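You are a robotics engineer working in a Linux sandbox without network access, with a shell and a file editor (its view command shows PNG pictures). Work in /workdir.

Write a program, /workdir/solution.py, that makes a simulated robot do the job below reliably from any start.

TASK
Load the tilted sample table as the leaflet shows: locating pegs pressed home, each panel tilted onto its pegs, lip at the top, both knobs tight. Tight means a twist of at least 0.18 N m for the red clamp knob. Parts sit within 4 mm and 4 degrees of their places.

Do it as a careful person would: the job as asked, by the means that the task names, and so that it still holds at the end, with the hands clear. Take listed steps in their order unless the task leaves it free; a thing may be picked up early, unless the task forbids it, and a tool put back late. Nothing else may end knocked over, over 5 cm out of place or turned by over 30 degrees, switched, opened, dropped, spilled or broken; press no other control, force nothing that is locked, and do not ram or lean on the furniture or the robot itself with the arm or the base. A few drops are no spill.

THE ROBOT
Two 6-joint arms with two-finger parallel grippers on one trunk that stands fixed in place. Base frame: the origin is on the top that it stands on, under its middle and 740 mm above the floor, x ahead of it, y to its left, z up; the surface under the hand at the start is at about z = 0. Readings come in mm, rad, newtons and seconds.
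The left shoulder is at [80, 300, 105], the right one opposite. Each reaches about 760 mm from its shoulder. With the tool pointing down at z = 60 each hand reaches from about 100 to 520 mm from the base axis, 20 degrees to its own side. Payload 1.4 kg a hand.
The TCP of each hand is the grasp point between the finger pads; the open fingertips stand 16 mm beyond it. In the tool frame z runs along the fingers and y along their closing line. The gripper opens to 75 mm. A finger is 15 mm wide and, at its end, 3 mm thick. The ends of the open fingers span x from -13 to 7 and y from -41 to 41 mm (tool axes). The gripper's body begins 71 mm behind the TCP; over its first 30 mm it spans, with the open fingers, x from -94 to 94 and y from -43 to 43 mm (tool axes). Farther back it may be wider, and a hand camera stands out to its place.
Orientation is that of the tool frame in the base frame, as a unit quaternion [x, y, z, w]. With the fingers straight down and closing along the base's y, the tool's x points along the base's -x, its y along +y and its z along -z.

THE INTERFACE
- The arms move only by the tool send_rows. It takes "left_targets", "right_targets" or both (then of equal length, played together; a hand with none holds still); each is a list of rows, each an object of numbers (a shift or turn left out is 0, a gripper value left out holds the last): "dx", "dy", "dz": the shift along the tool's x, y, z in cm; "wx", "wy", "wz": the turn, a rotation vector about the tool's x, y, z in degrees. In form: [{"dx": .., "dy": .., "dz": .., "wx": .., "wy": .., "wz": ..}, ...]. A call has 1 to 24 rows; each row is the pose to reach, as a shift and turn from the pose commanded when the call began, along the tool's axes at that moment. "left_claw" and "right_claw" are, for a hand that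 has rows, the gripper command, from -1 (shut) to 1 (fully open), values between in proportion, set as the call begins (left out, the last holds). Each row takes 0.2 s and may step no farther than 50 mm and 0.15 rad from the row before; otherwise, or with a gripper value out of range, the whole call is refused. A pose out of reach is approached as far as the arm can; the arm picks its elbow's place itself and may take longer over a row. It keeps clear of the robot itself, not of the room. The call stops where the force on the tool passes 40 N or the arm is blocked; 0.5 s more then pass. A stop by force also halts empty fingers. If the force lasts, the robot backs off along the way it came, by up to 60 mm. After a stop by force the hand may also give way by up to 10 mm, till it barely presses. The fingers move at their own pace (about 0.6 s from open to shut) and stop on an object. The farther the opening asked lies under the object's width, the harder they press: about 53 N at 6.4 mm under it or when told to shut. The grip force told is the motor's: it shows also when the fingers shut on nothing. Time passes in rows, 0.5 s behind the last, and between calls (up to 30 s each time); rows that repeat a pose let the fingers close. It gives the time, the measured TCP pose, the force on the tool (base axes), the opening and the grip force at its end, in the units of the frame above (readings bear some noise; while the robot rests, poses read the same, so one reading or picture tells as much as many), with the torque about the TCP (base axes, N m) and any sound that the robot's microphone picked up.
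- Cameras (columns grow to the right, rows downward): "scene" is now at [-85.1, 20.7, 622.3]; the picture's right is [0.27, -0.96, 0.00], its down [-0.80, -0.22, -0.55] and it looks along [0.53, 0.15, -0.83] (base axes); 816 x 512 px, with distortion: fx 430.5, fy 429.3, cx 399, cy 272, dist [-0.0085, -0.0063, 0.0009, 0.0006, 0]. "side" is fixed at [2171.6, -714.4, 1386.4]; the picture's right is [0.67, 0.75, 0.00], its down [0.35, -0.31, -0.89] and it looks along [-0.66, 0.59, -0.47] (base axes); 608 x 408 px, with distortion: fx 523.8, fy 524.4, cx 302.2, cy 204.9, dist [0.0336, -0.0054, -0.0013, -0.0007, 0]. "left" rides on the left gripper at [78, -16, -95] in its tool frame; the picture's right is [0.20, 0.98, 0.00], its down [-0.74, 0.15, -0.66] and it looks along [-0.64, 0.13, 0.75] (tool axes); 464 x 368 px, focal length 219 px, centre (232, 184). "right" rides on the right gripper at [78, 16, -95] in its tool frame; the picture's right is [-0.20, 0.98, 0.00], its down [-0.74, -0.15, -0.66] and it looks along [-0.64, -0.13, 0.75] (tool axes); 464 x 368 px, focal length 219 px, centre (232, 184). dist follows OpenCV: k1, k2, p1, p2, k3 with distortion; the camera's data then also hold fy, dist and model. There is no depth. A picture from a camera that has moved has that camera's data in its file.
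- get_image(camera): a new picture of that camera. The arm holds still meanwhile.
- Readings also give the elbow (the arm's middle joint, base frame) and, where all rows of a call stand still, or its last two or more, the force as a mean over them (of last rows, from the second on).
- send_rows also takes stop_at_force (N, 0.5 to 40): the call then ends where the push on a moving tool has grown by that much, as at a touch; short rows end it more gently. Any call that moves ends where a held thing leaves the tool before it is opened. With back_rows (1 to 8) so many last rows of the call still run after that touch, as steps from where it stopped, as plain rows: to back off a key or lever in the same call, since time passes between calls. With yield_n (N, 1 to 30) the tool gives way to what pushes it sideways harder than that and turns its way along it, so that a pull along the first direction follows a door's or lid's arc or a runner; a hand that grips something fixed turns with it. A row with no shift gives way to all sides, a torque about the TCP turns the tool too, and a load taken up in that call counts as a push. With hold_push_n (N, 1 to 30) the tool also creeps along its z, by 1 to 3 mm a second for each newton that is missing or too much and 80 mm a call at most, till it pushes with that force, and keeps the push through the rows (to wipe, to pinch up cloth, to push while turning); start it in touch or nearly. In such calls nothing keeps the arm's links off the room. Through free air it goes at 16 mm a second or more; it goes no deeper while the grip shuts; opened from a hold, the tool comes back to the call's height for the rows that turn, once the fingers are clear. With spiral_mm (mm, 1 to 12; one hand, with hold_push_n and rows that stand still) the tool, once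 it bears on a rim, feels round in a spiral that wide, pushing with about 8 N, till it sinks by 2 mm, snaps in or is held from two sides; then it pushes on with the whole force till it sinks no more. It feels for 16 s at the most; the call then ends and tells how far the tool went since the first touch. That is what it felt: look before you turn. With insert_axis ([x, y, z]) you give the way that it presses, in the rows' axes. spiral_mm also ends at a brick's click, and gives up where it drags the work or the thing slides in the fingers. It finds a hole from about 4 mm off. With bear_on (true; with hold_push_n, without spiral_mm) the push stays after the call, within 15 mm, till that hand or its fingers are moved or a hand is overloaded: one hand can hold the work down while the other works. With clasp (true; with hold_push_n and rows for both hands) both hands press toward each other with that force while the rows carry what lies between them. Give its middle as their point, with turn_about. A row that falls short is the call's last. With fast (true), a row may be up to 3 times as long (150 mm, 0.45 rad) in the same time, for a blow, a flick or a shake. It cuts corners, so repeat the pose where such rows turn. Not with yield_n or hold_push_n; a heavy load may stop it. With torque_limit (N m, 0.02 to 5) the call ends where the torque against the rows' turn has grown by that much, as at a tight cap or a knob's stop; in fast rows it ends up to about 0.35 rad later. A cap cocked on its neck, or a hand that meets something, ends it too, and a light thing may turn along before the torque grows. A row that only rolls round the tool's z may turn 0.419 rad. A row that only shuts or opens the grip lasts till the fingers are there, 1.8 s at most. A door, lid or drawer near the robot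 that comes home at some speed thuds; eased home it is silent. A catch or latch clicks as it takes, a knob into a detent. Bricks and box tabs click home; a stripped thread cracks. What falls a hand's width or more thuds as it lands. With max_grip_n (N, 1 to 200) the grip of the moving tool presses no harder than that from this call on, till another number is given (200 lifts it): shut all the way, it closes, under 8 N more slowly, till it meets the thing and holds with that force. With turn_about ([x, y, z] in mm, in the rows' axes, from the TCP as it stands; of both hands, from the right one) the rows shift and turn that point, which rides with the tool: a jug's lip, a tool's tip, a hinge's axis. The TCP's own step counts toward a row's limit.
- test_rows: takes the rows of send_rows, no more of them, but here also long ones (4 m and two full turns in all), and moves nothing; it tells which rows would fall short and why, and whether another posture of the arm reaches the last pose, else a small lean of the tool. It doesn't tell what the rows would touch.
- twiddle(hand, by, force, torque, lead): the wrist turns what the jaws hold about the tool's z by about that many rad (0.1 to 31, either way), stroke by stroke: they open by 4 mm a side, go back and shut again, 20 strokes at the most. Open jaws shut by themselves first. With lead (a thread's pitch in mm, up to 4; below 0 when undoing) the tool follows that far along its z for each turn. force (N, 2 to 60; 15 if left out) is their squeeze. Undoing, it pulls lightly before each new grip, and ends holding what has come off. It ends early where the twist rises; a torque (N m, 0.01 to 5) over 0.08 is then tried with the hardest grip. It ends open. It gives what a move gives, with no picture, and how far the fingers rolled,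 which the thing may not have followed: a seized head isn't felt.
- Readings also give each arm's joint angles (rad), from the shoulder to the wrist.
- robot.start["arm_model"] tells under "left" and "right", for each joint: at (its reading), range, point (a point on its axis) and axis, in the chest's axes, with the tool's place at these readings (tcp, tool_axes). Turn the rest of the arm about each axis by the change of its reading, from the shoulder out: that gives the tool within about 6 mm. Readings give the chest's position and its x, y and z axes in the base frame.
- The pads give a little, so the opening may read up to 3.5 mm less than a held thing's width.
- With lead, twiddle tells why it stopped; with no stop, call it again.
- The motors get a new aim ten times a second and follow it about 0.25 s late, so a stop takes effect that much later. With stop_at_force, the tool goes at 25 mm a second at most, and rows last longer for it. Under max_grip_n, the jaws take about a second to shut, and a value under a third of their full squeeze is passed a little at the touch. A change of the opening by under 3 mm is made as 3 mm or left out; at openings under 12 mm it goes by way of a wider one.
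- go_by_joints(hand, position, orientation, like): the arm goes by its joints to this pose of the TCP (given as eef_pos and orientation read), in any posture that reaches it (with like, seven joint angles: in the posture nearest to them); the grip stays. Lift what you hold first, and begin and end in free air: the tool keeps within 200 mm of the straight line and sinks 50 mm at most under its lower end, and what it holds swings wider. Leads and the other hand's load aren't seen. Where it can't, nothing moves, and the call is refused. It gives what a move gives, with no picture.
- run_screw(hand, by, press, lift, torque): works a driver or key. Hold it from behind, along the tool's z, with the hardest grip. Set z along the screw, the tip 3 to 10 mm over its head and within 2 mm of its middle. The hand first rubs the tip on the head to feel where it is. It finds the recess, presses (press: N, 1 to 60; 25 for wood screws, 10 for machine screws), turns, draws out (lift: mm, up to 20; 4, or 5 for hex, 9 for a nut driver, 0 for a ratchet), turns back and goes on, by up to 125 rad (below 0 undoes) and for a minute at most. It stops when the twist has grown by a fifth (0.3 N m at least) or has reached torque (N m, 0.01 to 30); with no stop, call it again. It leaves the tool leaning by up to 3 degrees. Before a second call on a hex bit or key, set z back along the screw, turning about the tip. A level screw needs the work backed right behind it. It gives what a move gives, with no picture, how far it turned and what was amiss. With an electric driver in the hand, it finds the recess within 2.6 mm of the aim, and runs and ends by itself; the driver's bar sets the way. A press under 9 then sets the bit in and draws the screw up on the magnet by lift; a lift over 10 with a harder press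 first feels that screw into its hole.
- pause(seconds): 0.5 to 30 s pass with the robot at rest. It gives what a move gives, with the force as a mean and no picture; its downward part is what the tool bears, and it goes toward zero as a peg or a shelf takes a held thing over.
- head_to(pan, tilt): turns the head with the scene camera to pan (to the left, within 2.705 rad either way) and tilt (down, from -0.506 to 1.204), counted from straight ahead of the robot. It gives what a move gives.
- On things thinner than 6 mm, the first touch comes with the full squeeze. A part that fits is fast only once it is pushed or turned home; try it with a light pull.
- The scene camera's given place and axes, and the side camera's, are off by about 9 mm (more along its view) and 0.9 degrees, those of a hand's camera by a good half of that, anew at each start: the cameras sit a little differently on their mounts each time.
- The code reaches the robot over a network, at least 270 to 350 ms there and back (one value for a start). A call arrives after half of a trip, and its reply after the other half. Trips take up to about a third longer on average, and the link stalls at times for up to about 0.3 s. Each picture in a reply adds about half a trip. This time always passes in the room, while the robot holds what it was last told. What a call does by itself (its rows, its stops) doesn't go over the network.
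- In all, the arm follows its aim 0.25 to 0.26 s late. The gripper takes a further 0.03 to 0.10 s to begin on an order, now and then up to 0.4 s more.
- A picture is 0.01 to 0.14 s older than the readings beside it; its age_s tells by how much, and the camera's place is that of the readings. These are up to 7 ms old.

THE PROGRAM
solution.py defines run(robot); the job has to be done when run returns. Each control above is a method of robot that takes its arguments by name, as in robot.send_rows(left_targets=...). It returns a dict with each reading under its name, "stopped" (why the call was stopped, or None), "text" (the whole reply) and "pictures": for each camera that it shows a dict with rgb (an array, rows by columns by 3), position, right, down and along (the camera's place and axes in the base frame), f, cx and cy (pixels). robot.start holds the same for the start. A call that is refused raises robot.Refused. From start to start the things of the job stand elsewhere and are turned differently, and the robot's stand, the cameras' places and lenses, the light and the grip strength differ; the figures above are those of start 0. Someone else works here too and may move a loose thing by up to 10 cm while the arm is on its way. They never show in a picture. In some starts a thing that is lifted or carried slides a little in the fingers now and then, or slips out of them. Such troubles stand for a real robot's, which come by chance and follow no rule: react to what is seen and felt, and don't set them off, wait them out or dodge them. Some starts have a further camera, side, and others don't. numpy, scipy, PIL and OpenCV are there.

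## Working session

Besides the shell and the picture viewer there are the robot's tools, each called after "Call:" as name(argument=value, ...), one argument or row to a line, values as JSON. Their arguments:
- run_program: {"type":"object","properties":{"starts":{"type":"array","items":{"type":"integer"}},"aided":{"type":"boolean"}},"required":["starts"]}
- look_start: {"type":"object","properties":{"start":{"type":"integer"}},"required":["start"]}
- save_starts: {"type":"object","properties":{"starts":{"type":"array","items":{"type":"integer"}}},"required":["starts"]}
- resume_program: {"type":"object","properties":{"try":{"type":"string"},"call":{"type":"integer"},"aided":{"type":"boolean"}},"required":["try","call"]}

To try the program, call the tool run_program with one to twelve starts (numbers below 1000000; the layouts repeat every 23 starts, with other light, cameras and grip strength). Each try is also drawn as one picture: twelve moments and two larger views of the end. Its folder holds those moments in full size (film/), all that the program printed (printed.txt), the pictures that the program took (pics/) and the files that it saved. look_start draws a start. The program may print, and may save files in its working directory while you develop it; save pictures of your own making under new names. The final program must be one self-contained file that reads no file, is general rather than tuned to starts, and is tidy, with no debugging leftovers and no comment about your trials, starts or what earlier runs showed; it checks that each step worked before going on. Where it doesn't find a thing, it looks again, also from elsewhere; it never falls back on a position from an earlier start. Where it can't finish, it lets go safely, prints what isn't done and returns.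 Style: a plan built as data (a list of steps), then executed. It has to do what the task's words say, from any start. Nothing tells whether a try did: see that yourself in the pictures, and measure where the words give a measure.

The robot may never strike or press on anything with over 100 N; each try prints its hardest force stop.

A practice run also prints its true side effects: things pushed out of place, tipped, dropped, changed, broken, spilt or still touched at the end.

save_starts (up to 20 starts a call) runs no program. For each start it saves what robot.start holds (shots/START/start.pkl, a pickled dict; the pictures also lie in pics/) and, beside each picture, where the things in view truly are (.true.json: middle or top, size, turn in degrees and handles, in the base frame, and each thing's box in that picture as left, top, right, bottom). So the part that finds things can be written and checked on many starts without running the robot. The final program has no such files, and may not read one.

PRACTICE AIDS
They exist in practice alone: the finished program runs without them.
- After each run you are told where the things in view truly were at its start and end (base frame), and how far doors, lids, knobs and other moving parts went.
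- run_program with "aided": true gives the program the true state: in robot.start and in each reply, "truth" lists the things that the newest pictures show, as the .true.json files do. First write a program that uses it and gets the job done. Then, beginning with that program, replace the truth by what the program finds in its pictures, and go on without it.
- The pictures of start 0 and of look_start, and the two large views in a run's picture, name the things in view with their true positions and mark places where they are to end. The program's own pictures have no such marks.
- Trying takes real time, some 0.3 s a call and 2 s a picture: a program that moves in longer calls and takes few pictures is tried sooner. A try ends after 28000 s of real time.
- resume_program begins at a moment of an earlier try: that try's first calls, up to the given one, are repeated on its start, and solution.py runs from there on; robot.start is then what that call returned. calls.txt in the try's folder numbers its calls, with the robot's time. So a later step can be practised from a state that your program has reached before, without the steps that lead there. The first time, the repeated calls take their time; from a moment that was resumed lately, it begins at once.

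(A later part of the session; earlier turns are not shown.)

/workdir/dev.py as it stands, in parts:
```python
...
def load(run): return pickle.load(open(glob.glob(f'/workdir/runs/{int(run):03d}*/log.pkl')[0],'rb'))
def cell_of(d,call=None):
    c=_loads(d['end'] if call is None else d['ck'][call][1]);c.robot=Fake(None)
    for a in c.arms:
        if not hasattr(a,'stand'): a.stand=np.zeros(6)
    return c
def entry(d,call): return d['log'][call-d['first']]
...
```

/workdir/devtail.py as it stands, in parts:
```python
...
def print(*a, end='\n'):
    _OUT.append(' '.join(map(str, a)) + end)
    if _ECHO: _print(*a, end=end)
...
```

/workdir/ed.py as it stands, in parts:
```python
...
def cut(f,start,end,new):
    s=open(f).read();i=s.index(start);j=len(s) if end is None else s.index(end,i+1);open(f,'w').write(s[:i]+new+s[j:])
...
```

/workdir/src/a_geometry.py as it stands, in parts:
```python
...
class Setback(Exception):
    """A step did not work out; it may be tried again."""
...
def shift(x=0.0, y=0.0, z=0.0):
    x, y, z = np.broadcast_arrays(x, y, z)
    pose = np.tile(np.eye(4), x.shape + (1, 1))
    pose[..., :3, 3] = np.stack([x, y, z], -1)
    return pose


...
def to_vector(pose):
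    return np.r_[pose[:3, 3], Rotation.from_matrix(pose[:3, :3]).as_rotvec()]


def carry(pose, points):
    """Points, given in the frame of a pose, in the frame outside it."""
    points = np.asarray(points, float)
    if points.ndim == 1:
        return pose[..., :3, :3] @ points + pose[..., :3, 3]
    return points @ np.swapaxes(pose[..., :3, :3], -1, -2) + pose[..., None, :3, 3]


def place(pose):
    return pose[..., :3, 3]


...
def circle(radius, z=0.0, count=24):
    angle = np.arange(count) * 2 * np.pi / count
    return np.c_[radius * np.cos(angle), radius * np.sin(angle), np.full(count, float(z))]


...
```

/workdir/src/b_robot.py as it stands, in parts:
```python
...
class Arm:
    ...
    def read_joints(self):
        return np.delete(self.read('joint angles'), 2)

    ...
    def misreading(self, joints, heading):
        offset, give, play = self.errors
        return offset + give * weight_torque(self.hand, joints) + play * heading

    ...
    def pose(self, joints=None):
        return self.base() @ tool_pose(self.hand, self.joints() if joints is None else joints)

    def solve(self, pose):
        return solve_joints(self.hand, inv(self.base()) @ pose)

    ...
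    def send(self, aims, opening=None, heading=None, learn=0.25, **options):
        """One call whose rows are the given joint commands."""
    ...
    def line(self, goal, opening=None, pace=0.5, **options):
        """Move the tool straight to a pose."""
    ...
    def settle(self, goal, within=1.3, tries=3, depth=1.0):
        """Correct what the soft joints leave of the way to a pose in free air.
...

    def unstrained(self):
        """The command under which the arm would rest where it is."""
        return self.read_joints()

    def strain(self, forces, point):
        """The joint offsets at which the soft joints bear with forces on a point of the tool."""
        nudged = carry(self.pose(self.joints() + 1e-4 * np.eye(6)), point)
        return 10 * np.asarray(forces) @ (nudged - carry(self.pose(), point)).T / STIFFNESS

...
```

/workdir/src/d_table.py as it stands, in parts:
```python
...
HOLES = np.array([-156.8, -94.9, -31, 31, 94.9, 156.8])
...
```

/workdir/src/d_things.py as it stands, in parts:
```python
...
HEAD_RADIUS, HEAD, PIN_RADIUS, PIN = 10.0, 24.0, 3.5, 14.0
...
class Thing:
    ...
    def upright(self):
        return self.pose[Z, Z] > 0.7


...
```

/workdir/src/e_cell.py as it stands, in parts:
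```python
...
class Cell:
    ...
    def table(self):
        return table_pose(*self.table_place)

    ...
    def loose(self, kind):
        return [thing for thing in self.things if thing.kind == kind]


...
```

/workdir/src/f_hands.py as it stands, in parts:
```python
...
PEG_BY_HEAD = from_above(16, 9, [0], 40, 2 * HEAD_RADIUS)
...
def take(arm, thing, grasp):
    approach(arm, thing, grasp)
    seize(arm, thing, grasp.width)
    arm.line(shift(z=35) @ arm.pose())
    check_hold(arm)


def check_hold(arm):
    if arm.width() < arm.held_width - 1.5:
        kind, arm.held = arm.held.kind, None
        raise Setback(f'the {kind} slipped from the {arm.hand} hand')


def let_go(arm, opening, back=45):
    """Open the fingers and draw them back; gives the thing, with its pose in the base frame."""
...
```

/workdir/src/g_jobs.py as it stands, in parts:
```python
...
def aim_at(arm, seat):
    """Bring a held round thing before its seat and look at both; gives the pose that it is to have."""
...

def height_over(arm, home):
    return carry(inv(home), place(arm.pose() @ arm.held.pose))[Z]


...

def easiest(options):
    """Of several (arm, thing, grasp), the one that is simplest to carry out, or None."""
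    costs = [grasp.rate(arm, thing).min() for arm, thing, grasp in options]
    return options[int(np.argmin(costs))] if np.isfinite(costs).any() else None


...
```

```bash
cd /workdir && cat devtail.py build.py ed.py dev.py show.py calls.py; cat exp/e5.py exp/e2.py; ls runs; cat runs/021*/out.txt | cut -c1-1500
```

```text
# ================= development harness (not part of the final program)
import pickle as _pk, traceback as _tb, time as _time
np.set_printoptions(suppress=True, precision=2, linewidth=200)
class _Rec:
    def __init__(s, robot, n=0):
        s.r = robot; s.start = robot.start; s.log = [('start', {}, robot.start)]; s.Refused = robot.Refused; s.n = n; s.truth = {}
    def __getattr__(s, name):
        f = getattr(s.r, name)
        def g(**kw):
            r = f(**kw); s.n += 1; s.log.append((name, kw, r)); return r
        return g
_VIEWS = []
_vinit = View.__init__
def _vi(self, arm, *a, **k):
    _vinit(self, arm, *a, **k); self.call = arm.cell.robot.n; _VIEWS.append(self)
View.__init__ = _vi
def _freeze(cell):
    r = cell.robot; cell.robot = None
    rd = cell.reading; cell.reading = {k: v for k, v in rd.items() if k != 'pictures'}
    try: return _dumps(cell)
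    finally: cell.robot = r; cell.reading = rd
def _pack(o, memo):
    if id(o) in memo: return ('ref', memo[id(o)])
    if type(o).__name__ in globals() and globals()[type(o).__name__] is type(o) and type(o).__module__ == Cell.__module__:
        memo[id(o)] = len(memo)
        return ('obj', type(o).__name__, {k: _pack(v, memo) for k, v in o.__dict__.items()})
    if isinstance(o, (list, tuple)): return (type(o).__name__, [_pack(v, memo) for v in o])
    if isinstance(o, dict): return ('dict', {k: _pack(v, memo) for k, v in o.items()})
    return ('val', o)
def _unpack(p, memo):
    if p[0] == 'ref': return memo[p[1]]
    if p[0] == 'obj':
        o = object.__new__(globals()[p[1]]); memo.append(o)
        for k, v in p[2].items(): o.__dict__[k] = _unpack(v, memo)
        return o
    if p[0] == 'list': return [_unpack(v, memo) for v in p[1]]
    if p[0] == 'tuple': return tuple(_unpack(v, memo) for v in p[1])
    if p[0] == 'dict': return {k: _unpack(v, memo) for k, v in p[1].items()}
    return p[1]
def _dumps(o): return _pk.dumps(_pack(o, {}))
def _loads(b): return _unpack(_pk.loads(b), [])
_CK = {}
def mark(cell, tag):
    _CK[cell.robot.n] = (tag, _freeze(cell)); print(f'--- {tag} call {cell.robot.n} t {cell.reading["time"]}')
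def _finish(rec, cell):
    views = [dict(call=v.call, hand=v.arm.hand, read=v.read, heading=v.heading, opening=v.opening) for v in _VIEWS]
    _pk.dump(dict(log=rec.log, ck=_CK, views=views, end=_freeze(cell) if cell else None, first=rec.n - len(rec.log) + 1), open('log.pkl', 'wb'))
_OUT = []
_print = print
def print(*a, end='\n'):
    _OUT.append(' '.join(map(str, a)) + end)
    if _ECHO: _print(*a, end=end)
_ECHO = True
def run(robot):
    global _ECHO
    _ECHO = False
    t0 = _time.process_time(); cell = None
    rec = _Rec(robot, _RESUME[0] if _RESUME else 0)
    try:
        if _RESUME:
            cell = _loads(_RESUME[1]); cell.robot = rec
        else:
            cell = Cell(rec)
        experiment(cell)
    except Exception:
        print(_tb.format_exc()[-1500:])
    _finish(rec, cell)
    open('out.txt', 'w').write(''.join(_OUT))
    _print(''.join(_OUT)[-_TAIL:])
    _print('calls', rec.n, 'pictures', len(_VIEWS), 'cpu', round(_time.process_time() - t0, 1))
_TAIL = 300
"""build.py final | build.py EXPERIMENT.py [RUN CALL]"""
import sys,glob,pickle
src=''.join(open(f).read() for f in sorted(glob.glob('/workdir/src/*.py')))
if sys.argv[1]=='final':
    open('/workdir/solution.py','w').write(src.rstrip()+'\n')
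else:
    res='None'
    if len(sys.argv)>2:
        d=pickle.load(open(glob.glob(f'/workdir/runs/{sys.argv[2]}*/log.pkl')[0],'rb'));n=int(sys.argv[3])
        res=repr((n,d['ck'][n][1]))
    open('/workdir/solution.py','w').write(src+open('/workdir/devtail.py').read()+'\n'+open(sys.argv[1]).read()+f'\n_RESUME = {res}\n')
def sub(f,a,b,n=1):
    s=open(f).read();assert s.count(a)>=1,(f,a);open(f,'w').write(s.replace(a,b) if n==0 else s.replace(a,b,n))
def cut(f,start,end,new):
    s=open(f).read();i=s.index(start);j=len(s) if end is None else s.index(end,i+1);open(f,'w').write(s[:i]+new+s[j:])
A,B,C,DT,D,E,F,G,H=['/workdir/src/'+n+'.py' for n in 'a_geometry b_robot c_camera d_table d_things e_cell f_hands g_jobs h_plan'.split()]
"""offline access to the program's names and to logged runs"""
import glob,pickle,sys,os
from tools import *
exec(compile(''.join(open(f).read() for f in sorted(glob.glob('/workdir/src/*.py')))+open('/workdir/devtail.py').read(),'prog','exec'))
class Fake:
    Refused=RuntimeError
    def __init__(s,start): s.start=start;s.n=0;s.next=None
    def get_image(s,camera): return s.next
def load(run): return pickle.load(open(glob.glob(f'/workdir/runs/{int(run):03d}*/log.pkl')[0],'rb'))
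def cell_of(d,call=None):
    c=_loads(d['end'] if call is None else d['ck'][call][1]);c.robot=Fake(None)
    for a in c.arms:
        if not hasattr(a,'stand'): a.stand=np.zeros(6)
    return c
def entry(d,call): return d['log'][call-d['first']]
def reading_at(d,call):
    while 'time' not in entry(d,call)[2]: call-=1
    return entry(d,call)[2]
def view_of(d,cell,v):
    if isinstance(v,int): v=[w for w in d['views'] if w['call']==v][0]
    arm=getattr(cell,v['hand']);arm.heading=v['heading'];cell.reading=reading_at(d,v['call'])
    cell.robot.next=entry(d,v['call'])[2];cell.robot.n=v['call'];w=View(arm);_VIEWS.clear();w.raw=cell.robot.next['pictures'][v['hand']]['rgb'];w.truth=cell.robot.next.get('truth');return w
def dots(view,pts,s=2,col=(255,0,0),im=None,mask=False):
    if im is None:
        im=view.raw.copy()
        if mask: im[view.free==0]//=2
        im=up(im,s)
    pts=np.asarray(pts,float).reshape(-1,3);seen=carry(inv(view.camera()),pts)
    for p in (view.flatten(seen[seen[:,2]>10])+.5)*s-.5:
        if abs(p).max()<5000: cv2.circle(im,(int(round(p[0])),int(round(p[1]))),0 if s<2 else 1,col,-1)
    return im
def recal(d,n=17):
    """the logged study of the table, done again with the present code"""
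    c=cell_of(d)
    vs=[view_of(d,c,v) for v in d['views'][:n]]
    fits=[v.fit(table_edges,c.table(),[30]*3+[.1]*3,(5,3,2,2)) for v in vs]
    S_=[(v.arm,Sighting.of(v,f)) for v,f in zip(vs,fits) if f.share>.7 and f.agreeing>=70]
    for a in c.arms: a.sightings=[s for b,s in S_ if b is a]
    c.misfits=calibrate(c);return c
def truth_pose(t):
    M=shift(*t['centre'])@turn(2,t['yaw']*DEG)
    return M
def true_table(c): return shift(332+50*round((c.table_place[0]-332)/50),50*round(c.table_place[1]/50),63.5)@turn(Z,-np.pi/2)@turn(X,47*DEG)
"""show.py RUN first last [scale]: the pictures of a run"""
from dev import *
d=load(sys.argv[1]);vs=d['views'][int(sys.argv[2]):(int(sys.argv[3]) or None)];s=float(sys.argv[4]) if len(sys.argv)>4 else 1
ims=[up(entry(d,v['call'])[2]['pictures'][v['hand']]['rgb'],s) for v in vs]
save('a',montage(ims,min(len(ims),int(1900/464/s)),[f"{v['call']}{v['hand'][0]}" for v in vs]))
"""calls.py RUN a b"""
from dev import *
d=load(sys.argv[1])
for c in range(int(sys.argv[2]),int(sys.argv[3])+1):
    n,kw,r=entry(d,c)
    if 'time' not in r: print(c,n,kw);continue
    h='left' if 'left_targets' in kw or kw.get('hand')=='left' else 'right'
    extra=[l for l in r['text'].split('\n') if not l.startswith(('left','right','chest','head pan','time'))]
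    print(c,n,h[0],r['time'],len(kw.get(h+'_targets',[])),{k:(np.round(v,2).tolist() if not isinstance(v,str) else v) for k,v in kw.items() if 'targets' not in k},r[h+'_eef_pos'],'F',r[h+'_ft_force'],r.get(h+'_mean force',''),'w',r[h+'_gripper_width'],extra)
def experiment(cell):
    arm = cell.right; seat = shift(HOLES[4]); peg = arm.held
    view = View(arm); table = table_from(view); home = table @ seat @ turn(Z, np.arctan2(*(inv(table) @ arm.pose() @ peg.pose)[1::-1, 0])) @ inv(peg.pose)
    at = lambda x, y, z: table @ shift(x, y, z + 14) @ inv(table) @ home
    tip = lambda: carry(inv(table @ seat) @ arm.pose() @ peg.pose, [0, 0, -14]).round(1)
    tilt = lambda: ((inv(table) @ arm.pose() @ peg.pose)[:2, 2] * 1000).round()
    point = carry(peg.pose, [0, 0, -14]); rng = np.random.default_rng(3); R = table[:3, :3]
    for k in range(20):
        e = rng.normal(size=2) * 1.8
        arm.line(at(*e, 3), pace=0.3); arm.settle(at(*e, 3), depth=0.3); a = tip(); t0 = cell.reading['time']
        base = arm.aim + arm.solve(at(*e, -3)) - arm.solve(at(*e, 3))
        N = [3, 5][k % 2]
        arm.send([(arm.aim + base) / 2, base] + list(base + arm.strain(np.outer([0.3, 0.6, 1], [0, 0, -N]) @ R.T, point)), learn=0); s = f'{tip()}'
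        for n in range(4):
            if tip()[2] < -6: break
            th = np.arange(24) * 2 * np.pi / 8; f = np.r_[np.linspace(0.5, 1, 20), 0.7, 0.4, 0.2, 0] * N * (0.3 + 0.15 * n)
            arm.send(base + arm.strain(np.c_[f * np.cos(th), f * np.sin(th), -N + 0 * f] @ R.T, point), learn=0); s += f' {tip()}'
        print(N, e.round(1), a, s, tilt())
        if k < 19: arm.send([base], learn=0); arm.line(at(*e, 25), learn=0)
    for N in (10, 15, 20):
        r = arm.send([base + arm.strain(R @ [0, 0, -N], point)] * 3, learn=0); print(N, tip(), tilt(), r.get('heard'), r['right_mean force'], r['stopped'])
def experiment(cell):
    if not _RESUME:
        for hand in ('left', 'right'):
            study_table(cell, hand); survey(cell, hand)
        print(cell.table_place, cell.leaflet_front, [(t.kind[:3], t.middle().round().tolist()) for t in cell.things])
    for hole in range(6, 0, -1):
        if f'peg {hole}' not in cell.loaded:
            mark(cell, f'peg {hole}')
            set_peg(cell, hole)
002_start1
004_start9
005_start12
006_start12
007_start12
008_start12
009_start3
011_start0
011_start12
012_start0
012_start22
013_start14
013_start2
013_start22
013_start8
014_start12
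014_start14
014_start16
014_start19
014_start2
014_start22
014_start5
014_start8
015_start0
016_start0
017_start0
018_start0
019_start0
020_start0
021_start0
--- peg 5 call 80 t 173.9
in hand [0.79 0.38 0.21 0.  ] table 105 0.81 [-0.39 -0.1   0.88]
tap0 [-0.  -0.6 18.4] 3.6 tap1 [-0.2  0.  18.2] 3.1 tap2 [ 2.3  2.6 20.8] 3.3 tap3 [ 0.9  2.5 16.5] 3.6 tap4 [-0.8  0.4 16.7] 3.5 tap5 [-1.4 -0.5 16.6] 3.3 tap6 [-1.3 -1.7 15.8] 3.8 tap7 [-0.3 -3.6 15.7] 3.6 tap8 [ 2.7  0.1 18.4] 4.0 tap9 [ 1.8  2.5 18.8] 3.9 tap10 [-0.1  3.4 18. ] 3.4 tap11 [-2.4  2.4 17. ] 3.3 tap12 [-4.7 -1.4 15.4] 3.6 tap13 [-3.8 -3.7 16.2] 3.7 tap14 [-0.9 -2.6 16.8] 3.4 tap15 [ 2.5 -2.9 17.8] 3.6 in hand [ 0.36  0.12 -0.22 -0.  ] table 103 0.84 [-0.19  0.26  0.76]
tap0 [ 0.1 -0.1 19. ] 3.5 tap1 [-0.5 -0.8 17.2] 3.6 tap2 [ 1.9  0.2 17.3] 3.9 tap3 [ 1.9  0.  16.9] 3.8 tap4 [ 0.1  0.5 16.4] 3.9 tap5 [-1.7 -0.1 17.1] 3.2 tap6 [-2.  -1.7 16.3] 3.4 tap7 [ 1.6 -1.  16.6] 3.9 tap8 [ 3.4 -0.3 18.3] 3.2 tap9 [ 2.6  2.5 16.8] 4.0 tap10 [-0.5  1.3 16.1] 3.6 tap11 [-1.   1.1 16.4] 4.1 tap12 [-3.6 -1.2 16.7] 3.9 tap13 [-2.8 -2.7 16.9] 3.6 tap14 [-0.3 -3.2 15.9] 3.9 tap15 [ 2.4 -2.7 16.7] 3.5 in hand [ 0.16  0.03 -0.03 -0.  ] table 105 0.83 [-0.35  0.22  1.07]
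tap0 [ 0.3 -0.  19.3] 4.6 tap1 [ 1.7 -0.1 16.9] 4.2 tap2 [ 1.5 -0.1 17.3] 4.1 tap3 [-0.9  0.2 16.1] 4.3 tap4 [-1.   3.4 18.5] 4.2 tap5 [-2.1  0.1 16.6] 4.0 tap6 [-0.7 -1.6 16.5] 4.1 tap7 [ 1.2 -0.8 18.1] 3.8 tap8 [ 2.9  0.6 18.8] 3.4 tap9 [ 2.   2.5 17.8] 4.1 tap10 [-1.7  1.3 15.6] 4.2 tap11 [-1.9  1.2 16.6] 4.1 tap12 [-1.6  1.  17.2] 4.2 tap13 [-3.  -0.9 16.2] 4.4 tap14 [-0.4 -3.6 16.8] 3.9 tap15 [ 2.1 -1.7 18.3] 4.5 Traceback (most recent call last):
  File "solution.py", line 1575, in run
    experiment(cell)
    ~~~~~~~~~~^^^^^^
  File "solution.py", line 1592, in experiment
    set_peg(cell, hole)
    ~~~~~~~^^^^^^^^^^^^
  File "solution.py", line 1497, in set_peg
    return press_peg(option[0], name, seat)
  File "solution.py", line 1477, in press_peg
    raise Setback(f'{name} did not go home')
<run_path>.Setback: peg 5 did not go home
```

```bash
cd /workdir && export OMP_NUM_THREADS=1 && python3 calls.py 21 80 125 | cut -c1-260; ls runs/021_start0 runs/021_start0/film | head -40; cat runs/020*/out.txt | cut -c1-200
```

```text
80 start r 173.9 0 {} [287.3, 42.6, 107.2] F [1.3, -0.1, -2.8]  w 44.4 []
81 send_rows r 177.3 12 {'right_claw': 1.0} [239.6, -117.6, 99.6] F [3.7, 4.9, 1.5]  w 75.1 []
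82 get_image {'camera': 'right'}
83 send_rows r 180.5 4 {'right_claw': 0.07} [240.3, -118.0, 64.7] F [-0.5, 0.1, 2.2]  w 40.0 []
84 send_rows r 182.1 4 {} [239.0, -117.3, 45.7] F [1.3, -0.3, 1.4]  w 40.0 []
85 send_rows r 183.8 3 {'max_grip_n': 200, 'right_claw': -1.0} [238.7, -117.2, 44.9] F [1.5, 0.0, 2.1] [0.95, -0.47, 2.34] w 18.3 []
86 send_rows r 185.5 4 {} [239.9, -119.1, 78.6] F [-0.4, 0.9, -3.0]  w 18.3 []
87 send_rows r 188.8 12 {} [277.2, 107.8, 123.4] F [0.3, -3.9, -1.3]  w 18.3 []
88 get_image {'camera': 'right'}
89 send_rows r 191.5 6 {} [302.1, 107.3, 100.9] F [-2.1, -2.3, 0.1]  w 18.3 []
90 send_rows r 194.7 12 {} [306.1, 109.2, 93.8] F [-4.0, 4.3, 8.3]  w 18.3 []
91 send_rows r 196.1 3 {} [295.6, 108.0, 101.4] F [-0.2, -5.9, -4.5]  w 18.3 []
92 send_rows r 197.6 3 {} [302.4, 107.9, 100.9] F [-0.1, 0.8, 2.0]  w 18.3 []
93 send_rows r 200.9 12 {} [305.9, 110.2, 93.6] F [-3.9, 6.6, 7.3]  w 18.3 []
94 send_rows r 202.4 3 {} [294.1, 109.9, 101.4] F [0.8, 0.2, -3.5]  w 18.3 []
95 send_rows r 203.8 3 {} [304.4, 107.2, 102.0] F [0.8, 5.6, 1.3]  w 18.3 []
96 send_rows r 205.0 2 {} [303.8, 103.4, 99.1] F [0.4, 7.1, 1.2]  w 18.3 []
97 send_rows r 206.3 2 {} [303.1, 104.8, 100.7] F [-0.3, -3.6, -3.4]  w 18.3 []
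98 send_rows r 207.5 2 {} [303.0, 108.9, 105.1] F [-0.4, -8.1, -4.1]  w 18.3 []
99 send_rows r 210.7 12 {} [307.4, 111.0, 94.6] F [-4.8, 4.1, 7.5]  w 18.3 []
100 send_rows r 212.2 3 {} [295.4, 106.6, 97.4] F [1.5, 2.3, -2.4]  w 18.3 []
101 send_rows r 213.6 3 {} [303.0, 108.1, 98.9] F [-0.7, 2.4, 0.9]  w 18.3 []
102 send_rows r 214.8 2 {} [303.9, 108.0, 99.2] F [1.2, 6.5, 0.6]  w 18.3 []
103 send_rows r 216.0 2 {} [304.0, 107.9, 99.2] F [-0.8, 2.0, -1.5]  w 18.3 []
104 send_rows r 217.3 2 {} [305.2, 109.2, 100.8] F [1.7, 4.0, -0.1]  w 18.3 []
105 send_rows r 220.6 12 {} [306.0, 111.0, 93.4] F [-5.1, 2.0, 5.1]  w 18.3 []
106 send_rows r 222.0 3 {} [295.4, 110.0, 102.5] F [1.6, 3.9, -1.7]  w 18.3 []
107 send_rows r 223.4 3 {} [301.7, 109.0, 100.0] F [-0.3, 1.6, 1.6]  w 18.3 []
108 send_rows r 224.6 2 {} [302.9, 108.3, 99.2] F [-1.8, -1.7, -0.1]  w 18.3 []
109 send_rows r 225.8 2 {} [302.9, 108.2, 99.1] F [-1.2, -1.7, 0.3]  w 18.3 []
110 send_rows r 227.0 2 {} [303.0, 108.2, 99.1] F [-1.2, -2.6, 0.4] [-1.21, -1.96, 0.51] w 18.3 []
111 send_rows r 230.2 12 {} [305.4, 109.9, 92.9] F [-4.5, 3.9, 7.0]  w 18.3 []
112 send_rows r 231.7 3 {} [294.1, 110.1, 100.1] F [1.5, 1.9, -2.3]  w 18.3 []
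113 send_rows r 233.2 3 {} [300.5, 108.4, 98.2] F [0.6, 8.2, 1.6]  w 18.3 []
114 send_rows r 234.3 2 {} [302.5, 107.5, 98.5] F [1.2, 4.6, 0.1]  w 18.3 []
115 send_rows r 235.6 2 {} [302.0, 108.1, 97.9] F [0.8, 5.0, 1.0]  w 18.3 []
116 send_rows r 238.8 12 {} [303.4, 108.2, 90.3] F [-5.8, -2.4, 4.0]  w 18.3 []
117 send_rows r 240.2 3 {} [292.8, 109.7, 99.2] F [0.7, -0.7, -3.7]  w 18.3 []
118 send_rows r 241.6 3 {} [301.1, 107.3, 97.3] F [-0.1, 5.4, 1.6]  w 18.3 []
119 send_rows r 242.8 2 {} [301.9, 106.2, 96.4] F [0.8, 2.8, -0.1]  w 18.3 []
120 send_rows r 244.1 2 {} [302.3, 105.9, 96.5] F [-0.7, 5.1, 0.3]  w 18.3 []
121 send_rows r 245.3 2 {} [303.2, 106.3, 97.5] F [-0.2, 3.4, -0.8]  w 18.3 []
122 send_rows r 248.5 12 {} [304.6, 108.1, 91.7] F [-5.4, 0.5, 7.4]  w 18.3 []
123 send_rows r 250.0 3 {} [293.6, 109.1, 100.3] F [0.2, -0.9, -2.5]  w 18.3 []
124 send_rows r 251.4 3 {} [302.1, 105.8, 96.6] F [1.1, 6.8, 0.5]  w 18.3 []
125 send_rows r 252.6 2 {} [303.2, 105.0, 98.5] F [0.3, 5.9, -0.7]  w 18.3 []
runs/021_start0:
calls.txt
film
film.png
log.pkl
out.txt
pics
printed.txt
solution.py

runs/021_start0/film:
00_172s.png
01_195s.png
02_216s.png
03_243s.png
04_272s.png
05_304s.png
06_361s.png
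07_402s.png
08_446s.png
09_496s.png
10_551s.png
11_603s.png
table 109 0.83 [-0.44 -0.45  0.79]
3 [ 3.7 -4.6] [ 2.7 -4.9  3.9] [ 4.7 -4.  -2.9] [ 4.1 -3.4 -2.5] [ 4.4 -3.9 -2.8] [ 4.1 -3.4 -2.5] [ 2.9 -6.6 -2.9] [6. 8.]
5 [ 0.8 -1. ] [ 1.  -0.9  3.4] [ 1.7  0.7 -6.4] [-2. -3.]
3 [-0.8 -0.4] [-0.  -1.4  2.9] [-0.2 -0.1 -3.8] [ 1.   0.1 -6.8] [-5. -2.]
5 [-3.6 -0.4] [-2.9 -0.5  2.6] [-3.   0.8 -3.6] [-3.1  1.1 -3.4] [-3.5  0.6 -3.5] [-2.3  0.5 -4.7] [-4.3 -3.6 -3.4] [ 8. 14.]
3 [-1.6  6. ] [-1.9  5.9  4. ] [-1.6  7.3 -2.8] [-1.9  7.7 -2.5] [-1.7  7.  -3.2] [-1.7  5.4 -3.3] [-1.6  3.2 -2.9] [ 5. 11.]
5 [ 0.4 -0.6] [ 0.1 -1.4  2.3] [ 1.1  0.5 -7.4] [-1. -5.]
3 [-0.5 -1.2] [-0.1 -1.7  3.1] [-0.7 -1.9 -3.1] [-0.6 -2.2 -2.9] [-0.7 -2.3 -3. ] [-1.  -2.8 -2.9] [-0.9 -5.8 -2.9] [ 8. 21.]
5 [-1.9 -0.7] [-2.7 -0.8  3.5] [-1.6  0.4 -2.8] [-1.5  0.4 -3.4] [-2.1  0.5 -3.1] [-2.9 -1.2 -3.1] [-3.9 -2.7 -3.2] [ 9. 10.]
3 [ 0.9 -0.4] [ 1.4 -1.4  2.2] [ 0.9  0.5 -6.5] [ 4. -4.]
5 [ 1.7 -0.4] [ 2.5 -0.4  1.9] [ 1.6  0.6 -7.1] [-1. -5.]
3 [0.  2.8] [0.4 3.2 2.6] [ 0.2  3.9 -2.9] [ 0.5  3.6 -3. ] [-0.1  3.9 -3.1] [-0.4  2.1 -3.1] [-0.3  1.8 -3. ] [5. 5.]
5 [ 1.  -0.9] [ 0.6 -1.   1.7] [ 1.4 -0.  -6.7] [-0. -2.]
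3 [-0.3  1. ] [-0.4  0.6  1.8] [-0.9  2.4 -3.1] [-0.7  2.3 -3.2] [-0.9  2.1 -2.9] [-2.3 -0.2 -3.2] [-2.3 -0.2 -3.2] [8. 5.]
5 [ 3.5 -0.5] [ 3.3 -1.8  2.1] [ 4.2 -0.8 -3.5] [ 4.2 -0.7 -3.4] [ 3.8 -0.5 -2.9] [ 1.3  0.4 -5.7] [ 1.4  0.8 -6.9] [10. -1.]
3 [-0.4  1.8] [-0.4  3.2  3.9] [-0.1  2.4 -3.2] [-0.1  2.6 -3.1] [-0.5  2.9 -2.9] [-0.5  2.5 -2.8] [-0.9 -0.7 -2.9] [5. 7.]
5 [-1.6 -0.5] [-2.2 -0.3  3.9] [-1.2  0.7 -3.3] [-1.2 -0.1 -3.5] [-1.1 -0.1 -3.5] [-1.9 -2.5 -3. ] [-2.  -5.3 -3.4] [ 6. 18.]
3 [1.6 1. ] [ 1.2 -0.1  2. ] [ 2.1  0.7 -4.9] [ 1.3 -0.3 -5.8] [ 1.4  0.5 -6.4] [6. 4.]
5 [0.2 1.2] [0.6 0.5 2.6] [ 1.1  0.  -6.8] [-4.  1.]
3 [-5.1  1.8] [-5.4  3.8  2.4] [-3.9  6.7 -2.8] [-3.6  6.1 -3.3] [-4.5  4.7 -3. ] [-4.1  4.8 -4.4] [-4.   2.8 -4.4] [-3. 11.]
5 [-1.7 -3. ] [-1.4 -4.8  0.2] [-0.7 -1.1 -3.3] [-0.2 -1.3 -3.2] [ 0.8  0.2 -5.8] [ 1.1  0.4 -6.8] [ -4. -14.]
10 [ 1.7  0.4 -7.9] [ -6. -13.] None [-4.94, 1.87, 3.67] None
15 [  1.7   0.  -13.1] [-13. -18.] None [-6.73, -0.12, 4.84] None
20 [  3.    0.9 -15. ] [-17. -19.] None [-10.43, -0.23, 7.94] None
```

View /workdir/runs/021_start0/film.png

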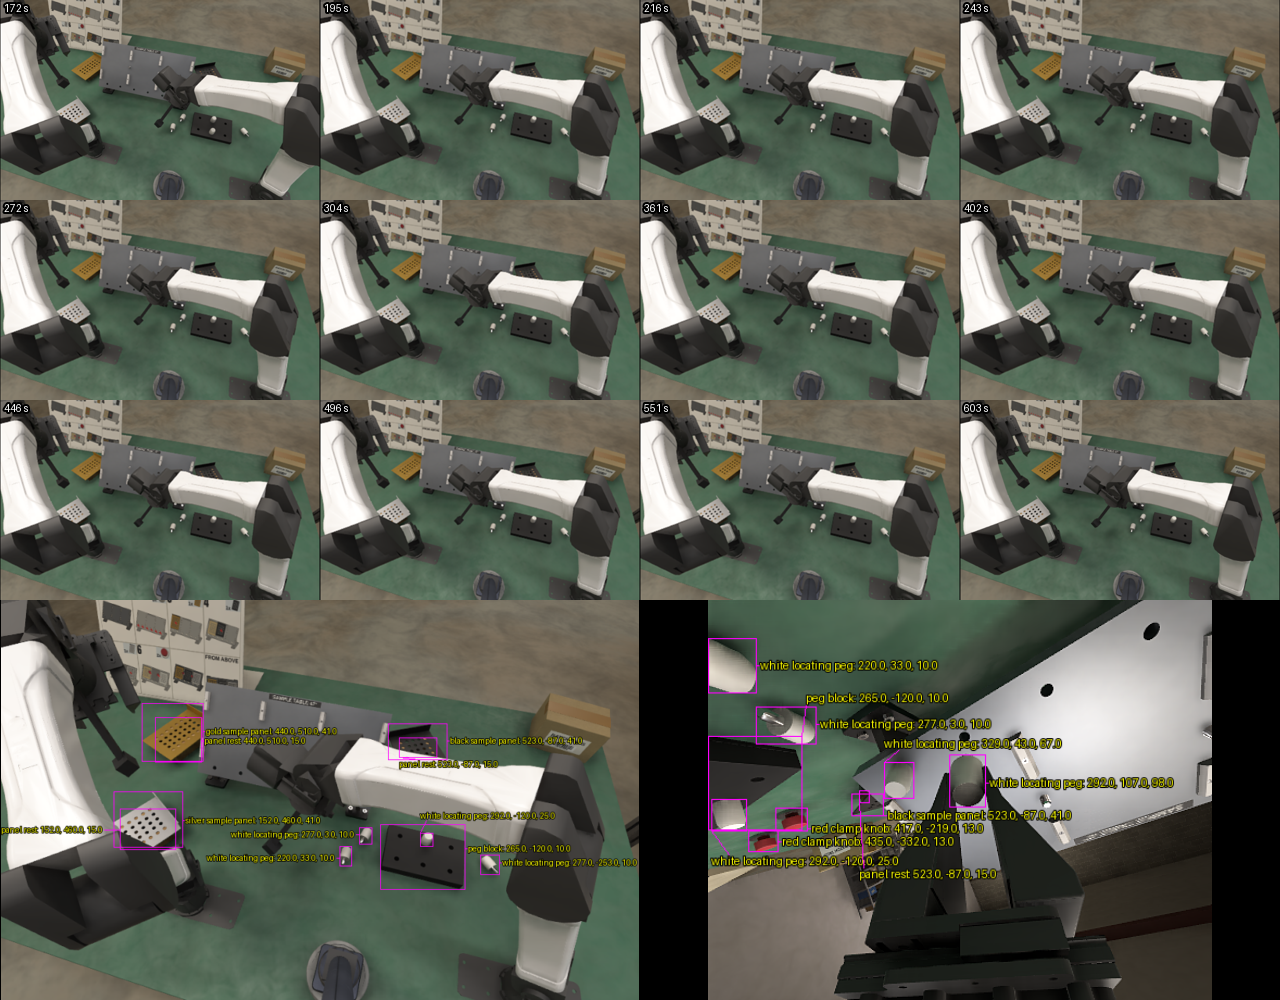

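```bash
cd /workdir && export OMP_NUM_THREADS=1 && python3 calls.py 20 89 104 | cut -c1-200; cat runs/021_start0/printed.txt | tail -5 | cut -c1-600
```

```text
89 start r 190.6 0 {} [275.3, 108.1, 125.8] F [0.2, -5.5, -1.9]  w 18.3 ['taken']
90 get_image {'camera': 'right'}
91 send_rows r 193.2 6 {} [297.5, 105.3, 97.7] F [-0.5, 1.8, 1.9]  w 18.3 []
92 send_rows r 195.0 5 {} [303.4, 103.3, 93.4] F [-4.4, -3.7, 3.6]  w 18.3 []
93 send_rows r 200.7 24 {} [303.3, 103.4, 93.4] F [-3.9, -4.5, 2.9]  w 18.3 []
94 send_rows r 206.3 24 {} [303.0, 103.5, 93.1] F [-4.0, -7.6, 1.7]  w 18.3 []
95 send_rows r 211.9 24 {} [303.1, 103.5, 93.1] F [-4.1, -2.7, 3.3]  w 18.3 []
96 send_rows r 217.7 24 {} [301.1, 105.2, 91.2] F [-3.3, -5.3, 2.8]  w 18.3 []
97 send_rows r 218.7 1 {} [300.8, 105.5, 91.7] F [-2.1, -7.4, -1.9]  w 18.3 []
98 send_rows r 220.3 4 {} [281.3, 104.7, 108.9] F [0.8, -1.2, -1.3]  w 18.3 []
99 send_rows r 222.0 4 {} [301.0, 106.9, 99.6] F [-2.4, -1.1, 1.2]  w 18.3 []
100 send_rows r 223.8 5 {} [308.7, 106.9, 93.8] F [-3.1, 1.0, 4.0]  w 18.3 []
101 send_rows r 224.9 1 {} [307.8, 107.7, 94.4] F [-1.1, -4.5, -0.1]  w 18.3 []
102 send_rows r 226.5 4 {} [283.3, 107.7, 109.9] F [2.3, -1.1, -4.0]  w 18.3 []
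103 send_rows r 228.1 4 {} [300.9, 108.5, 99.6] F [-0.2, 5.4, 2.9]  w 18.3 []
104 send_rows r 229.9 5 {} [306.7, 107.7, 95.3] F [-2.3, -6.1, 1.2]  w 18.3 []
    raise Setback(f'{name} did not go home')
<run_path>.Setback: peg 5 did not go home


calls 327 pictures 4 cpu 3.1
```

```bash
cd /workdir && export OMP_NUM_THREADS=1 && cat > t1.py <<'E'
from dev import *
d=load(21);c=cell_of(d);a=c.right
print(to_vector(a.held.pose))
T=c.table()@shift(HOLES[4])
prev=None
for n in range(88,170):
    nm,kw,r=entry(d,n)
    if 'time' not in r: continue
    c.reading=r;a.heading=np.zeros(6)
    P=inv(T)@a.pose()@a.held.pose
    tip=carry(P,[0,0,-14])
    if len(kw['right_targets'])==12 and prev is not None:
        print(n,prev.round(1),tip.round(1),(P[:2,2]*1000).round(),((a.read_joints()-pq)*1000).round())
    prev=tip;pq=a.read_joints()
print(a.read_joints())
d=load(20);c=cell_of(d);a=c.right;print(to_vector(a.held.pose))
for n in range(90,130):
    nm,kw,r=entry(d,n)
    if 'time' not in r: continue
    c.reading=r;a.heading=np.zeros(6)
    P=inv(T)@a.pose()@a.held.pose
    tip=carry(P,[0,0,-14])
    if len(kw['right_targets'])==5:
        print(n,prev.round(1),tip.round(1),(P[:2,2]*1000).round(),((a.read_joints()-pq)*1000).round())
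    prev=tip;pq=a.read_joints()
print(a.read_joints())
E
python3 t1.py
```

```text
[-1.28  0.53 24.99  0.    3.14  0.  ]
90 [0.8 1.1 4.2] [-0.9 -1.3 -3.9] [ 5. 13.] [-13.  10.  11. -35. -17. -26.]
93 [0.3 1.6 4. ] [-2.7 -2.4 -3.4] [ 8. 11.] [-10.  12.   9. -33. -20. -21.]
99 [-1.2  4.3  6.6] [-3.5 -0.6 -3.5] [ 6. 19.] [-12.  17.  12. -39. -17. -31.]
105 [-1.8  3.5  2.3] [-3.1 -0.9 -3.8] [9. 4.] [ -7.   6.  17. -32. -15. -19.]
111 [-0.2  1.   2.4] [-1.9 -3.  -3.7] [ 0. 10.] [ -7.   9.  11. -28. -14. -21.]
116 [0.2 0.1 2.4] [-0.3 -5.7 -3.5] [-1. 10.] [ -5.   9.  14. -24. -13. -18.]
122 [ 1.5 -0.   1.6] [-0.2 -4.1 -4. ] [1. 8.] [ -7.   9.   9. -25. -16. -22.]
128 [3.8 0.2 1.5] [ 2.8 -5.1 -3.8] [-7.  8.] [ -4.  10.  10. -21. -12. -19.]
131 [1.1 3.8 4.1] [-0.9 -1.2 -4.2] [ 4. 12.] [ -9.  15.  10. -32. -16. -26.]
134 [-1.3  4.1  4.5] [-2.7 -2.  -4.1] [ 3. 14.] [ -9.  14.  14. -32. -17. -21.]
137 [-2.9  2.7  3.8] [-3.9 -2.3 -3.6] [ 3. 15.] [ -9.   9.  16. -31. -17. -19.]
141 [-2.7  0.4  2.8] [-6.3 -4.8 -3.5] [6. 6.] [ -5.  10.  14. -37. -16. -21.]
147 [ 0.1 -3.2  1.2] [-2.3 -8.6 -3.8] [ 1. 14.] [ -3.  10.  10. -25. -14. -16.]
153 [ 2.6 -3.2  2. ] [ 0.1 -6.4 -3.9] [ 0. 10.] [ -7.   7.  14. -35. -13. -19.]
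159 [ 2.2 -0.2  2.7] [ 1.5 -5.2 -3.6] [11. 11.] [ -7.   7.  17. -30. -15. -21.]
164 [4.  2.5 3.5] [ 1.3 -1.8 -3.9] [ 2. 14.] [ -8.  12.  12. -35. -15. -22.]
[1.21 0.46 1.46 0.84 2.33 1.48]
[-1.29  0.32 26.2  -0.   -3.14 -0.  ]
92 [ 2.8 -4.5  3.8] [ 4.9 -3.3 -3. ] [-1.  2.] [-12.   3.  14. -26.   2. -19.]
100 [ 1.1 -0.4  3.3] [ 1.8  1.1 -6.5] [-2.  3.] [-19.   6.  16. -40.  -7. -21.]
104 [ 0.1 -1.   2.8] [-0.   0.3 -3.9] [0. 7.] [-12.   5.  10. -30.  -3. -21.]
109 [-2.8 -0.1  2.5] [-2.9  1.2 -3.7] [-0.  3.] [-11.   7.   5. -24.  -2. -23.]
116 [-4.9 -3.5 25.4] [-1.8  6.4  3.9] [1. 6.] [-51.   7.  28. -82. -12. -57.]
117 [-1.8  6.4  3.9] [-1.5  7.7 -2.9] [2. 2.] [-12.   4.  12. -30.  -2. -18.]
125 [ 0.2 -1.   2.3] [ 1.2  0.9 -7.5] [-1.  1.] [-17.   8.  14. -37.   0. -17.]
[1.21 0.47 1.47 0.84 2.33 1.48]
```

```bash
cd /workdir && export OMP_NUM_THREADS=1 && cat > t1.py <<'E'
from ed import *
cut(G,'def height_over(','def easiest(','''def over_home(arm, home):
    """Where a held thing is, seen from its home."""
    return carry(inv(home), place(arm.pose() @ arm.held.pose))


def bear_down(arm, home, forces):
    """Push a held thing toward its home with one force after the other, keeping it square."""
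    in_hand, (x, y, z) = arm.held.pose, over_home(arm, home)
    square = arm.solve(home @ shift(x, y, z) @ inv(in_hand))
    square -= arm.misreading(square, arm.heading)
    return arm.send(square + arm.strain(np.outer(forces, -home[:3, Z]), place(in_hand)), learn=0)


TAPS = np.vstack([np.zeros((3, 3)), circle(1.6, count=6), circle(3.0, count=9)])


def tap_in(arm, home, entry):
    """Tap a held thing around its seat till it passes the height at which it would bear on the rim."""
    for k, (x, y, _) in enumerate(TAPS):
        over, under, clear = (home @ shift(x, y, entry + z) @ inv(arm.held.pose) for z in (3, -11, 10))
        arm.line(over, pace=0.3, learn=0)
        arm.settle(over, within=0.8, depth=0.25)
        was = over_home(arm, home)
        arm.line(under, pace=0.06, learn=0)
        check_hold(arm)
        print(f'tap{k}', was.round(1), over_home(arm, home).round(1), end=' ')
        if over_home(arm, home)[Z] < entry - 7:
            return True
        arm.line(clear, learn=0)
    return False


def press_peg(arm, name, seat):
    for _ in range(3):
        home = aim_at(arm, seat)
        if tap_in(arm, home, PIN):
            for force in (14, 21, 27, 33):
                r = bear_down(arm, home, [force - 6, force, force, force])
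                heard = r.get('heard', '')
                print(force, over_home(arm, home).round(1), round(norm(r[arm.hand + '_mean force'])), heard, end=' ')
                if 'snap' in heard:
                    bear_down(arm, home, [force / 2, 0, 0])
                    print(name, arm.hand, over_home(arm, home).round(1))
                    let_go(arm, 44)
                    arm.cell.loaded[name] = Thing('peg', seat)
                    return
        arm.line(home @ shift(z=45) @ inv(arm.held.pose), learn=0)
    raise Setback(f'{name} did not go home')


''')
cut(B,'    def unstrained(','    def strain(','')
E
python3 t1.py && python3 build.py exp/e2.py 016 80
```

```text
(no output)
```

Call:
resume_program(
  try="016_start0",
  call=80,
)

```text
start 0: the program ran to its end; ended at 699 s after 331 calls; force stops 0; side effects: tt peg3 is still touched; picture: runs/022_start0/film.png
truly, at the start (base frame, mm): silver sample panel middle [152.0, 460.0, 41.0], turned -122.0 degrees; gold sample panel middle [440.0, 510.0, 41.0], turned -112.0 degrees; black sample panel middle [523.0, -87.0, 41.0], turned -61.0 degrees; white locating peg middle [220.0, 33.0, 10.0], turned -3.0 degrees; white locating peg middle [277.0, 3.0, 10.0], turned -16.0 degrees; white locating peg middle [238.0, -120.0, 25.0], turned -90.0 degrees; white locating peg middle [292.0, -120.0, 25.0], turned -90.0 degrees; white locating peg middle [277.0, -253.0, 10.0], turned 42.0 degrees; white locating peg middle [292.0, -172.0, 25.0], turned -90.0 degrees; red clamp knob middle [417.0, -219.0, 13.0], turned -47.0 degrees; red clamp knob middle [435.0, -332.0, 13.0], turned -76.0 degrees; peg block middle [265.0, -120.0, 10.0], turned -90.0 degrees; panel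 rest middle [152.0, 460.0, 15.0], turned -122.0 degrees; panel rest middle [523.0, -87.0, 15.0], turned -61.0 degrees; panel rest middle [440.0, 510.0, 15.0], turned -112.0 degrees; batch tag carton middle [700.0, -435.0, 45.0], turned -101.0 degrees
truly, at the end (base frame, mm): silver sample panel middle [152.0, 460.0, 41.0], turned -122.0 degrees; gold sample panel middle [440.0, 510.0, 41.0], turned -112.0 degrees; black sample panel middle [523.0, -87.0, 41.0], turned -61.0 degrees; white locating peg middle [220.0, 33.0, 10.0], turned -3.0 degrees; white locating peg middle [277.0, 3.0, 10.0], turned -16.0 degrees; white locating peg middle [329.0, 105.0, 67.0], turned -97.0 degrees; white locating peg middle [295.0, 169.0, 102.0], turned -65.0 degrees; white locating peg middle [277.0, -253.0, 10.0], turned 42.0 degrees; white locating peg middle [329.0, 43.0, 67.0], turned -57.0 degrees; red clamp knob middle [417.0, -219.0, 13.0], turned -47.0 degrees; red clamp knob middle [435.0, -332.0, 13.0], turned -76.0 degrees; panel rest middle [152.0, 460.0, 15.0], turned -122.0 degrees; peg block middle [265.0, -120.0, 10.0], turned -90.0 degrees; panel rest middle [440.0, 510.0, 15.0], turned -112.0 degrees; panel rest middle [523.0, -87.0, 15.0], turned -61.0 degrees
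py", line 1586, in experiment
    set_peg(cell, hole)
    ~~~~~~~^^^^^^^^^^^^
  File "solution.py", line 1491, in set_peg
    return press_peg(option[0], name, seat)
  File "solution.py", line 1471, in press_peg
    raise Setback(f'{name} did not go home')
<run_path>.Setback: peg 4 did not go home


calls 411 pictures 6 cpu 5.0
```

```bash
cd /workdir && cat runs/022*/out.txt | cut -c1-1200
```

```text
--- peg 5 call 80 t 173.9
in hand [ 0.88  0.3   0.19 -0.  ] table 104 0.81 [-0.33 -0.08  0.82]
tap0 [ 0.2 -0.1 17.6] [ 1.4  0.  11.3] tap1 [-1.2 -1.2 15.6] [ 0.3 -0.1  8.7] tap2 [-0.3 -0.6 17. ] [ 0.  -1.1  6.8] 14 [ 0.4 -2.   0.6] 12  21 [ 0.4 -2.1 -5.3] 19 snap peg 5 right [ 2.2 -1.5 -4. ]
--- peg 4 call 104 t 216.7
in hand [ 0.73  0.27  0.22 -0.  ] table 116 0.88 [ 0.29 -0.15  0.09]
tap0 [-0.9 -1.6 13.4] [-1.8 -1.3 11.5] tap1 [ 0.7  0.1 17.6] [-1.1 -0.8 11.8] tap2 [-2.2 -0.  14.6] [-0.9  0.6 11.3] tap3 [-0.8 -2.2 15.5] [-0.5 -3.3 11.1] tap4 [-0.4  1.1 14.4] [-0.6  1.5 11.5] tap5 [ 0.3  2.8 18.1] [-0.1  3.  11.4] tap6 [-1.6 -0.7 15.7] [-1.3  1.5 11.7] tap7 [-3.7 -3.6 13. ] [-3.3 -2.8 11.9] tap8 [-1.2 -2.3 14.7] [ 0.8 -2.4 11.3] tap9 [ 2.6  0.1 17.7] [ 4.5  1.5 11.5] tap10 [ 2.2  2.1 17.9] [ 3.2  3.2 11.8] tap11 [-0.7 -0.9 15.4] [-1.1  0.1 12.1] tap12 [-1.2  2.3 17. ] [-1.4  3.2 11.4] tap13 [-4.1  0.4 15.3] [-2.9  0.6 11.5] tap14 [-4.6 -2.2 15. ] [-2.5 -0.4 12.2] tap15 [-3.7 -2.2 15.6] [-3.9 -2.3 12. ] tap16 [-2.3 -3.9 15.2] [ 0.1 -3.1 12.2] tap17 [ 2.5 -2.4 16.3] [ 1.7 -2.9 11.5] in hand [ 0.19  0.16 -0.08 -0.  ] table 113 0.87 [0.19 0.1  0.22]
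tap0 [-0.7 -0.1 15.8] [1.  0.1 8.7] tap1 [-0.2  0.6 16.9] [ 0.2 -0.7  8.2] tap2 [ 0.8  0.8 17. ] [ 2.7  1.8 11.6] tap3 [ 1.9  0.  17.5] [ 1.  -0.3  8.4] tap4 [ 0.8 -1.2 15.8] [ 3.2  0.8 11.1] tap5 [-1.3  1.5 14.9] [-2.5  1.2 11.3] tap6 [-3.4 -1.1 14.2] [-3.1 -1.3 11.7] tap7 [-3.7 -2.8 15.5] [-1.8 -3.2 11.5] tap8 [ 0.5 -1.5 16.9] [ 0.5 -0.4  8.1] tap9 [ 6.1  3.1 20.4] [ 4.9  1.8 11.4] tap10 [ 2.1  2.2 18.1] [ 3.5  2.4 12.1] tap11 [ 0.7  3.2 16.1] [ 0.6  3.  11.4] tap12 [-1.3  1.5 17.2] [-0.2  2.  11.7] tap13 [-3.5  2.  14.7] [-3.   1.9 11.1] tap14 [-4.9 -1.8 15.6] [-3.4 -1.2 10.9] tap15 [-1.6 -1.4 16.1] [-2.7 -2.5 11. ] tap16 [ 0.5 -3.4 15.5] [ 1.6 -3.6 11.1] tap17 [ 2.5 -2.  18.8] [ 4.1 -1.  11.1] in hand [-0.04  0.13 -0.29 -0.  ] table 119 0.91 [0.24 0.36 0.32]
tap0 [ 0.3  0.2 18.9] [ 0.3 -0.3  8.7] tap1 [-0.7 -0.2 14.1] [-0.8 -2.2 10.9] tap2 [-0.7 -0.8 16.4] [ 0.3 -0.2  7.9] tap3 [ 1.1  0.6 15.8] [ 3.6  2.  11.5] tap4 [ 0.   2.5 15.2] [ 0.5  2.2 10.5] tap5 [-0.4  1.2 18.5] [ 0.2 -0.4  8.8] tap6 [-3.5 -0.2 16.7] [-2.5 -1.1 11.2] tap7 [-4.7 -3.4 14.4] [-3.4 -4.  11.6] tap8 [ 0.9 -3.  15.9] [-1.  -4.1 10.7] tap9 [ 3.3 -0.3 18.5] [ 4.9 -0.1 10.8] tap10 [ 2.5  1.5 17.5] [ 3.7  1.9 11.3] tap11 [ 0.7  1.6 16. ] [ 1.6  3.  11.2] tap12 [-2.8  1.1 15.6] [-0.7  3.3 11.5] tap13 [-5.5 -1.3 15.2] [-1.6 -0.1 10.9] tap14 [-5.1 -3.  14.7] [-5.  -2.  11.3] tap15 [-3.3 -4.9 16.5] [-0.7 -2.9 11. ] tap16 [-0.4 -3.8 15. ] [ 0.1 -3.  11. ] tap17 [ 1.6 -3.3 15.8] [ 0.2 -5.3 10.9] Traceback (most recent call last):
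  File "solution.py", line 1569, in run
    experiment(cell)
    ~~~~~~~~~~^^^^^^
  File "solution.py", line 1586, in experiment
    set_peg(cell, hole)
    ~~~~~~~^^^^^^^^^^^^
  File "solution.py", line 1491, in set_peg
    return press_peg(option[0], name, seat)
  File "solution.py", line 1471, in press_peg
    raise Setback(f'{name} did not go home')
<run_path>.Setback: peg 4 did not go home
```

```bash
cd /workdir && export OMP_NUM_THREADS=1 && cat > exp/e6.py <<'E'
def experiment(cell):
    arm = cell.right; seat = shift(HOLES[3])
    take(*easiest([(arm, p, PEG_BY_HEAD) for p in cell.loose('peg') if p.upright()]))
    home = aim_at(arm, seat)
    at = lambda x, y, z: home @ shift(x, y, 14 + z) @ inv(arm.held.pose)
    for up, pace in ((10, 0.06), (10, 0.15), (20, 0.15), (6, 0.06)):
        res = []
        for k in range(8):
            arm.line(at(7, 0, up), learn=0)
            arm.line(at(7, 0, -9), pace=pace, learn=0)
            res.append(over_home(arm, home) - [7, 0, 14])
        print(up, pace, np.round(res, 1).tolist(), np.mean(res, 0), np.std(res, 0))
    arm.line(at(7, 0, 30), learn=0)
E
python3 build.py exp/e6.py 022 104
```

```text
(no output)
```

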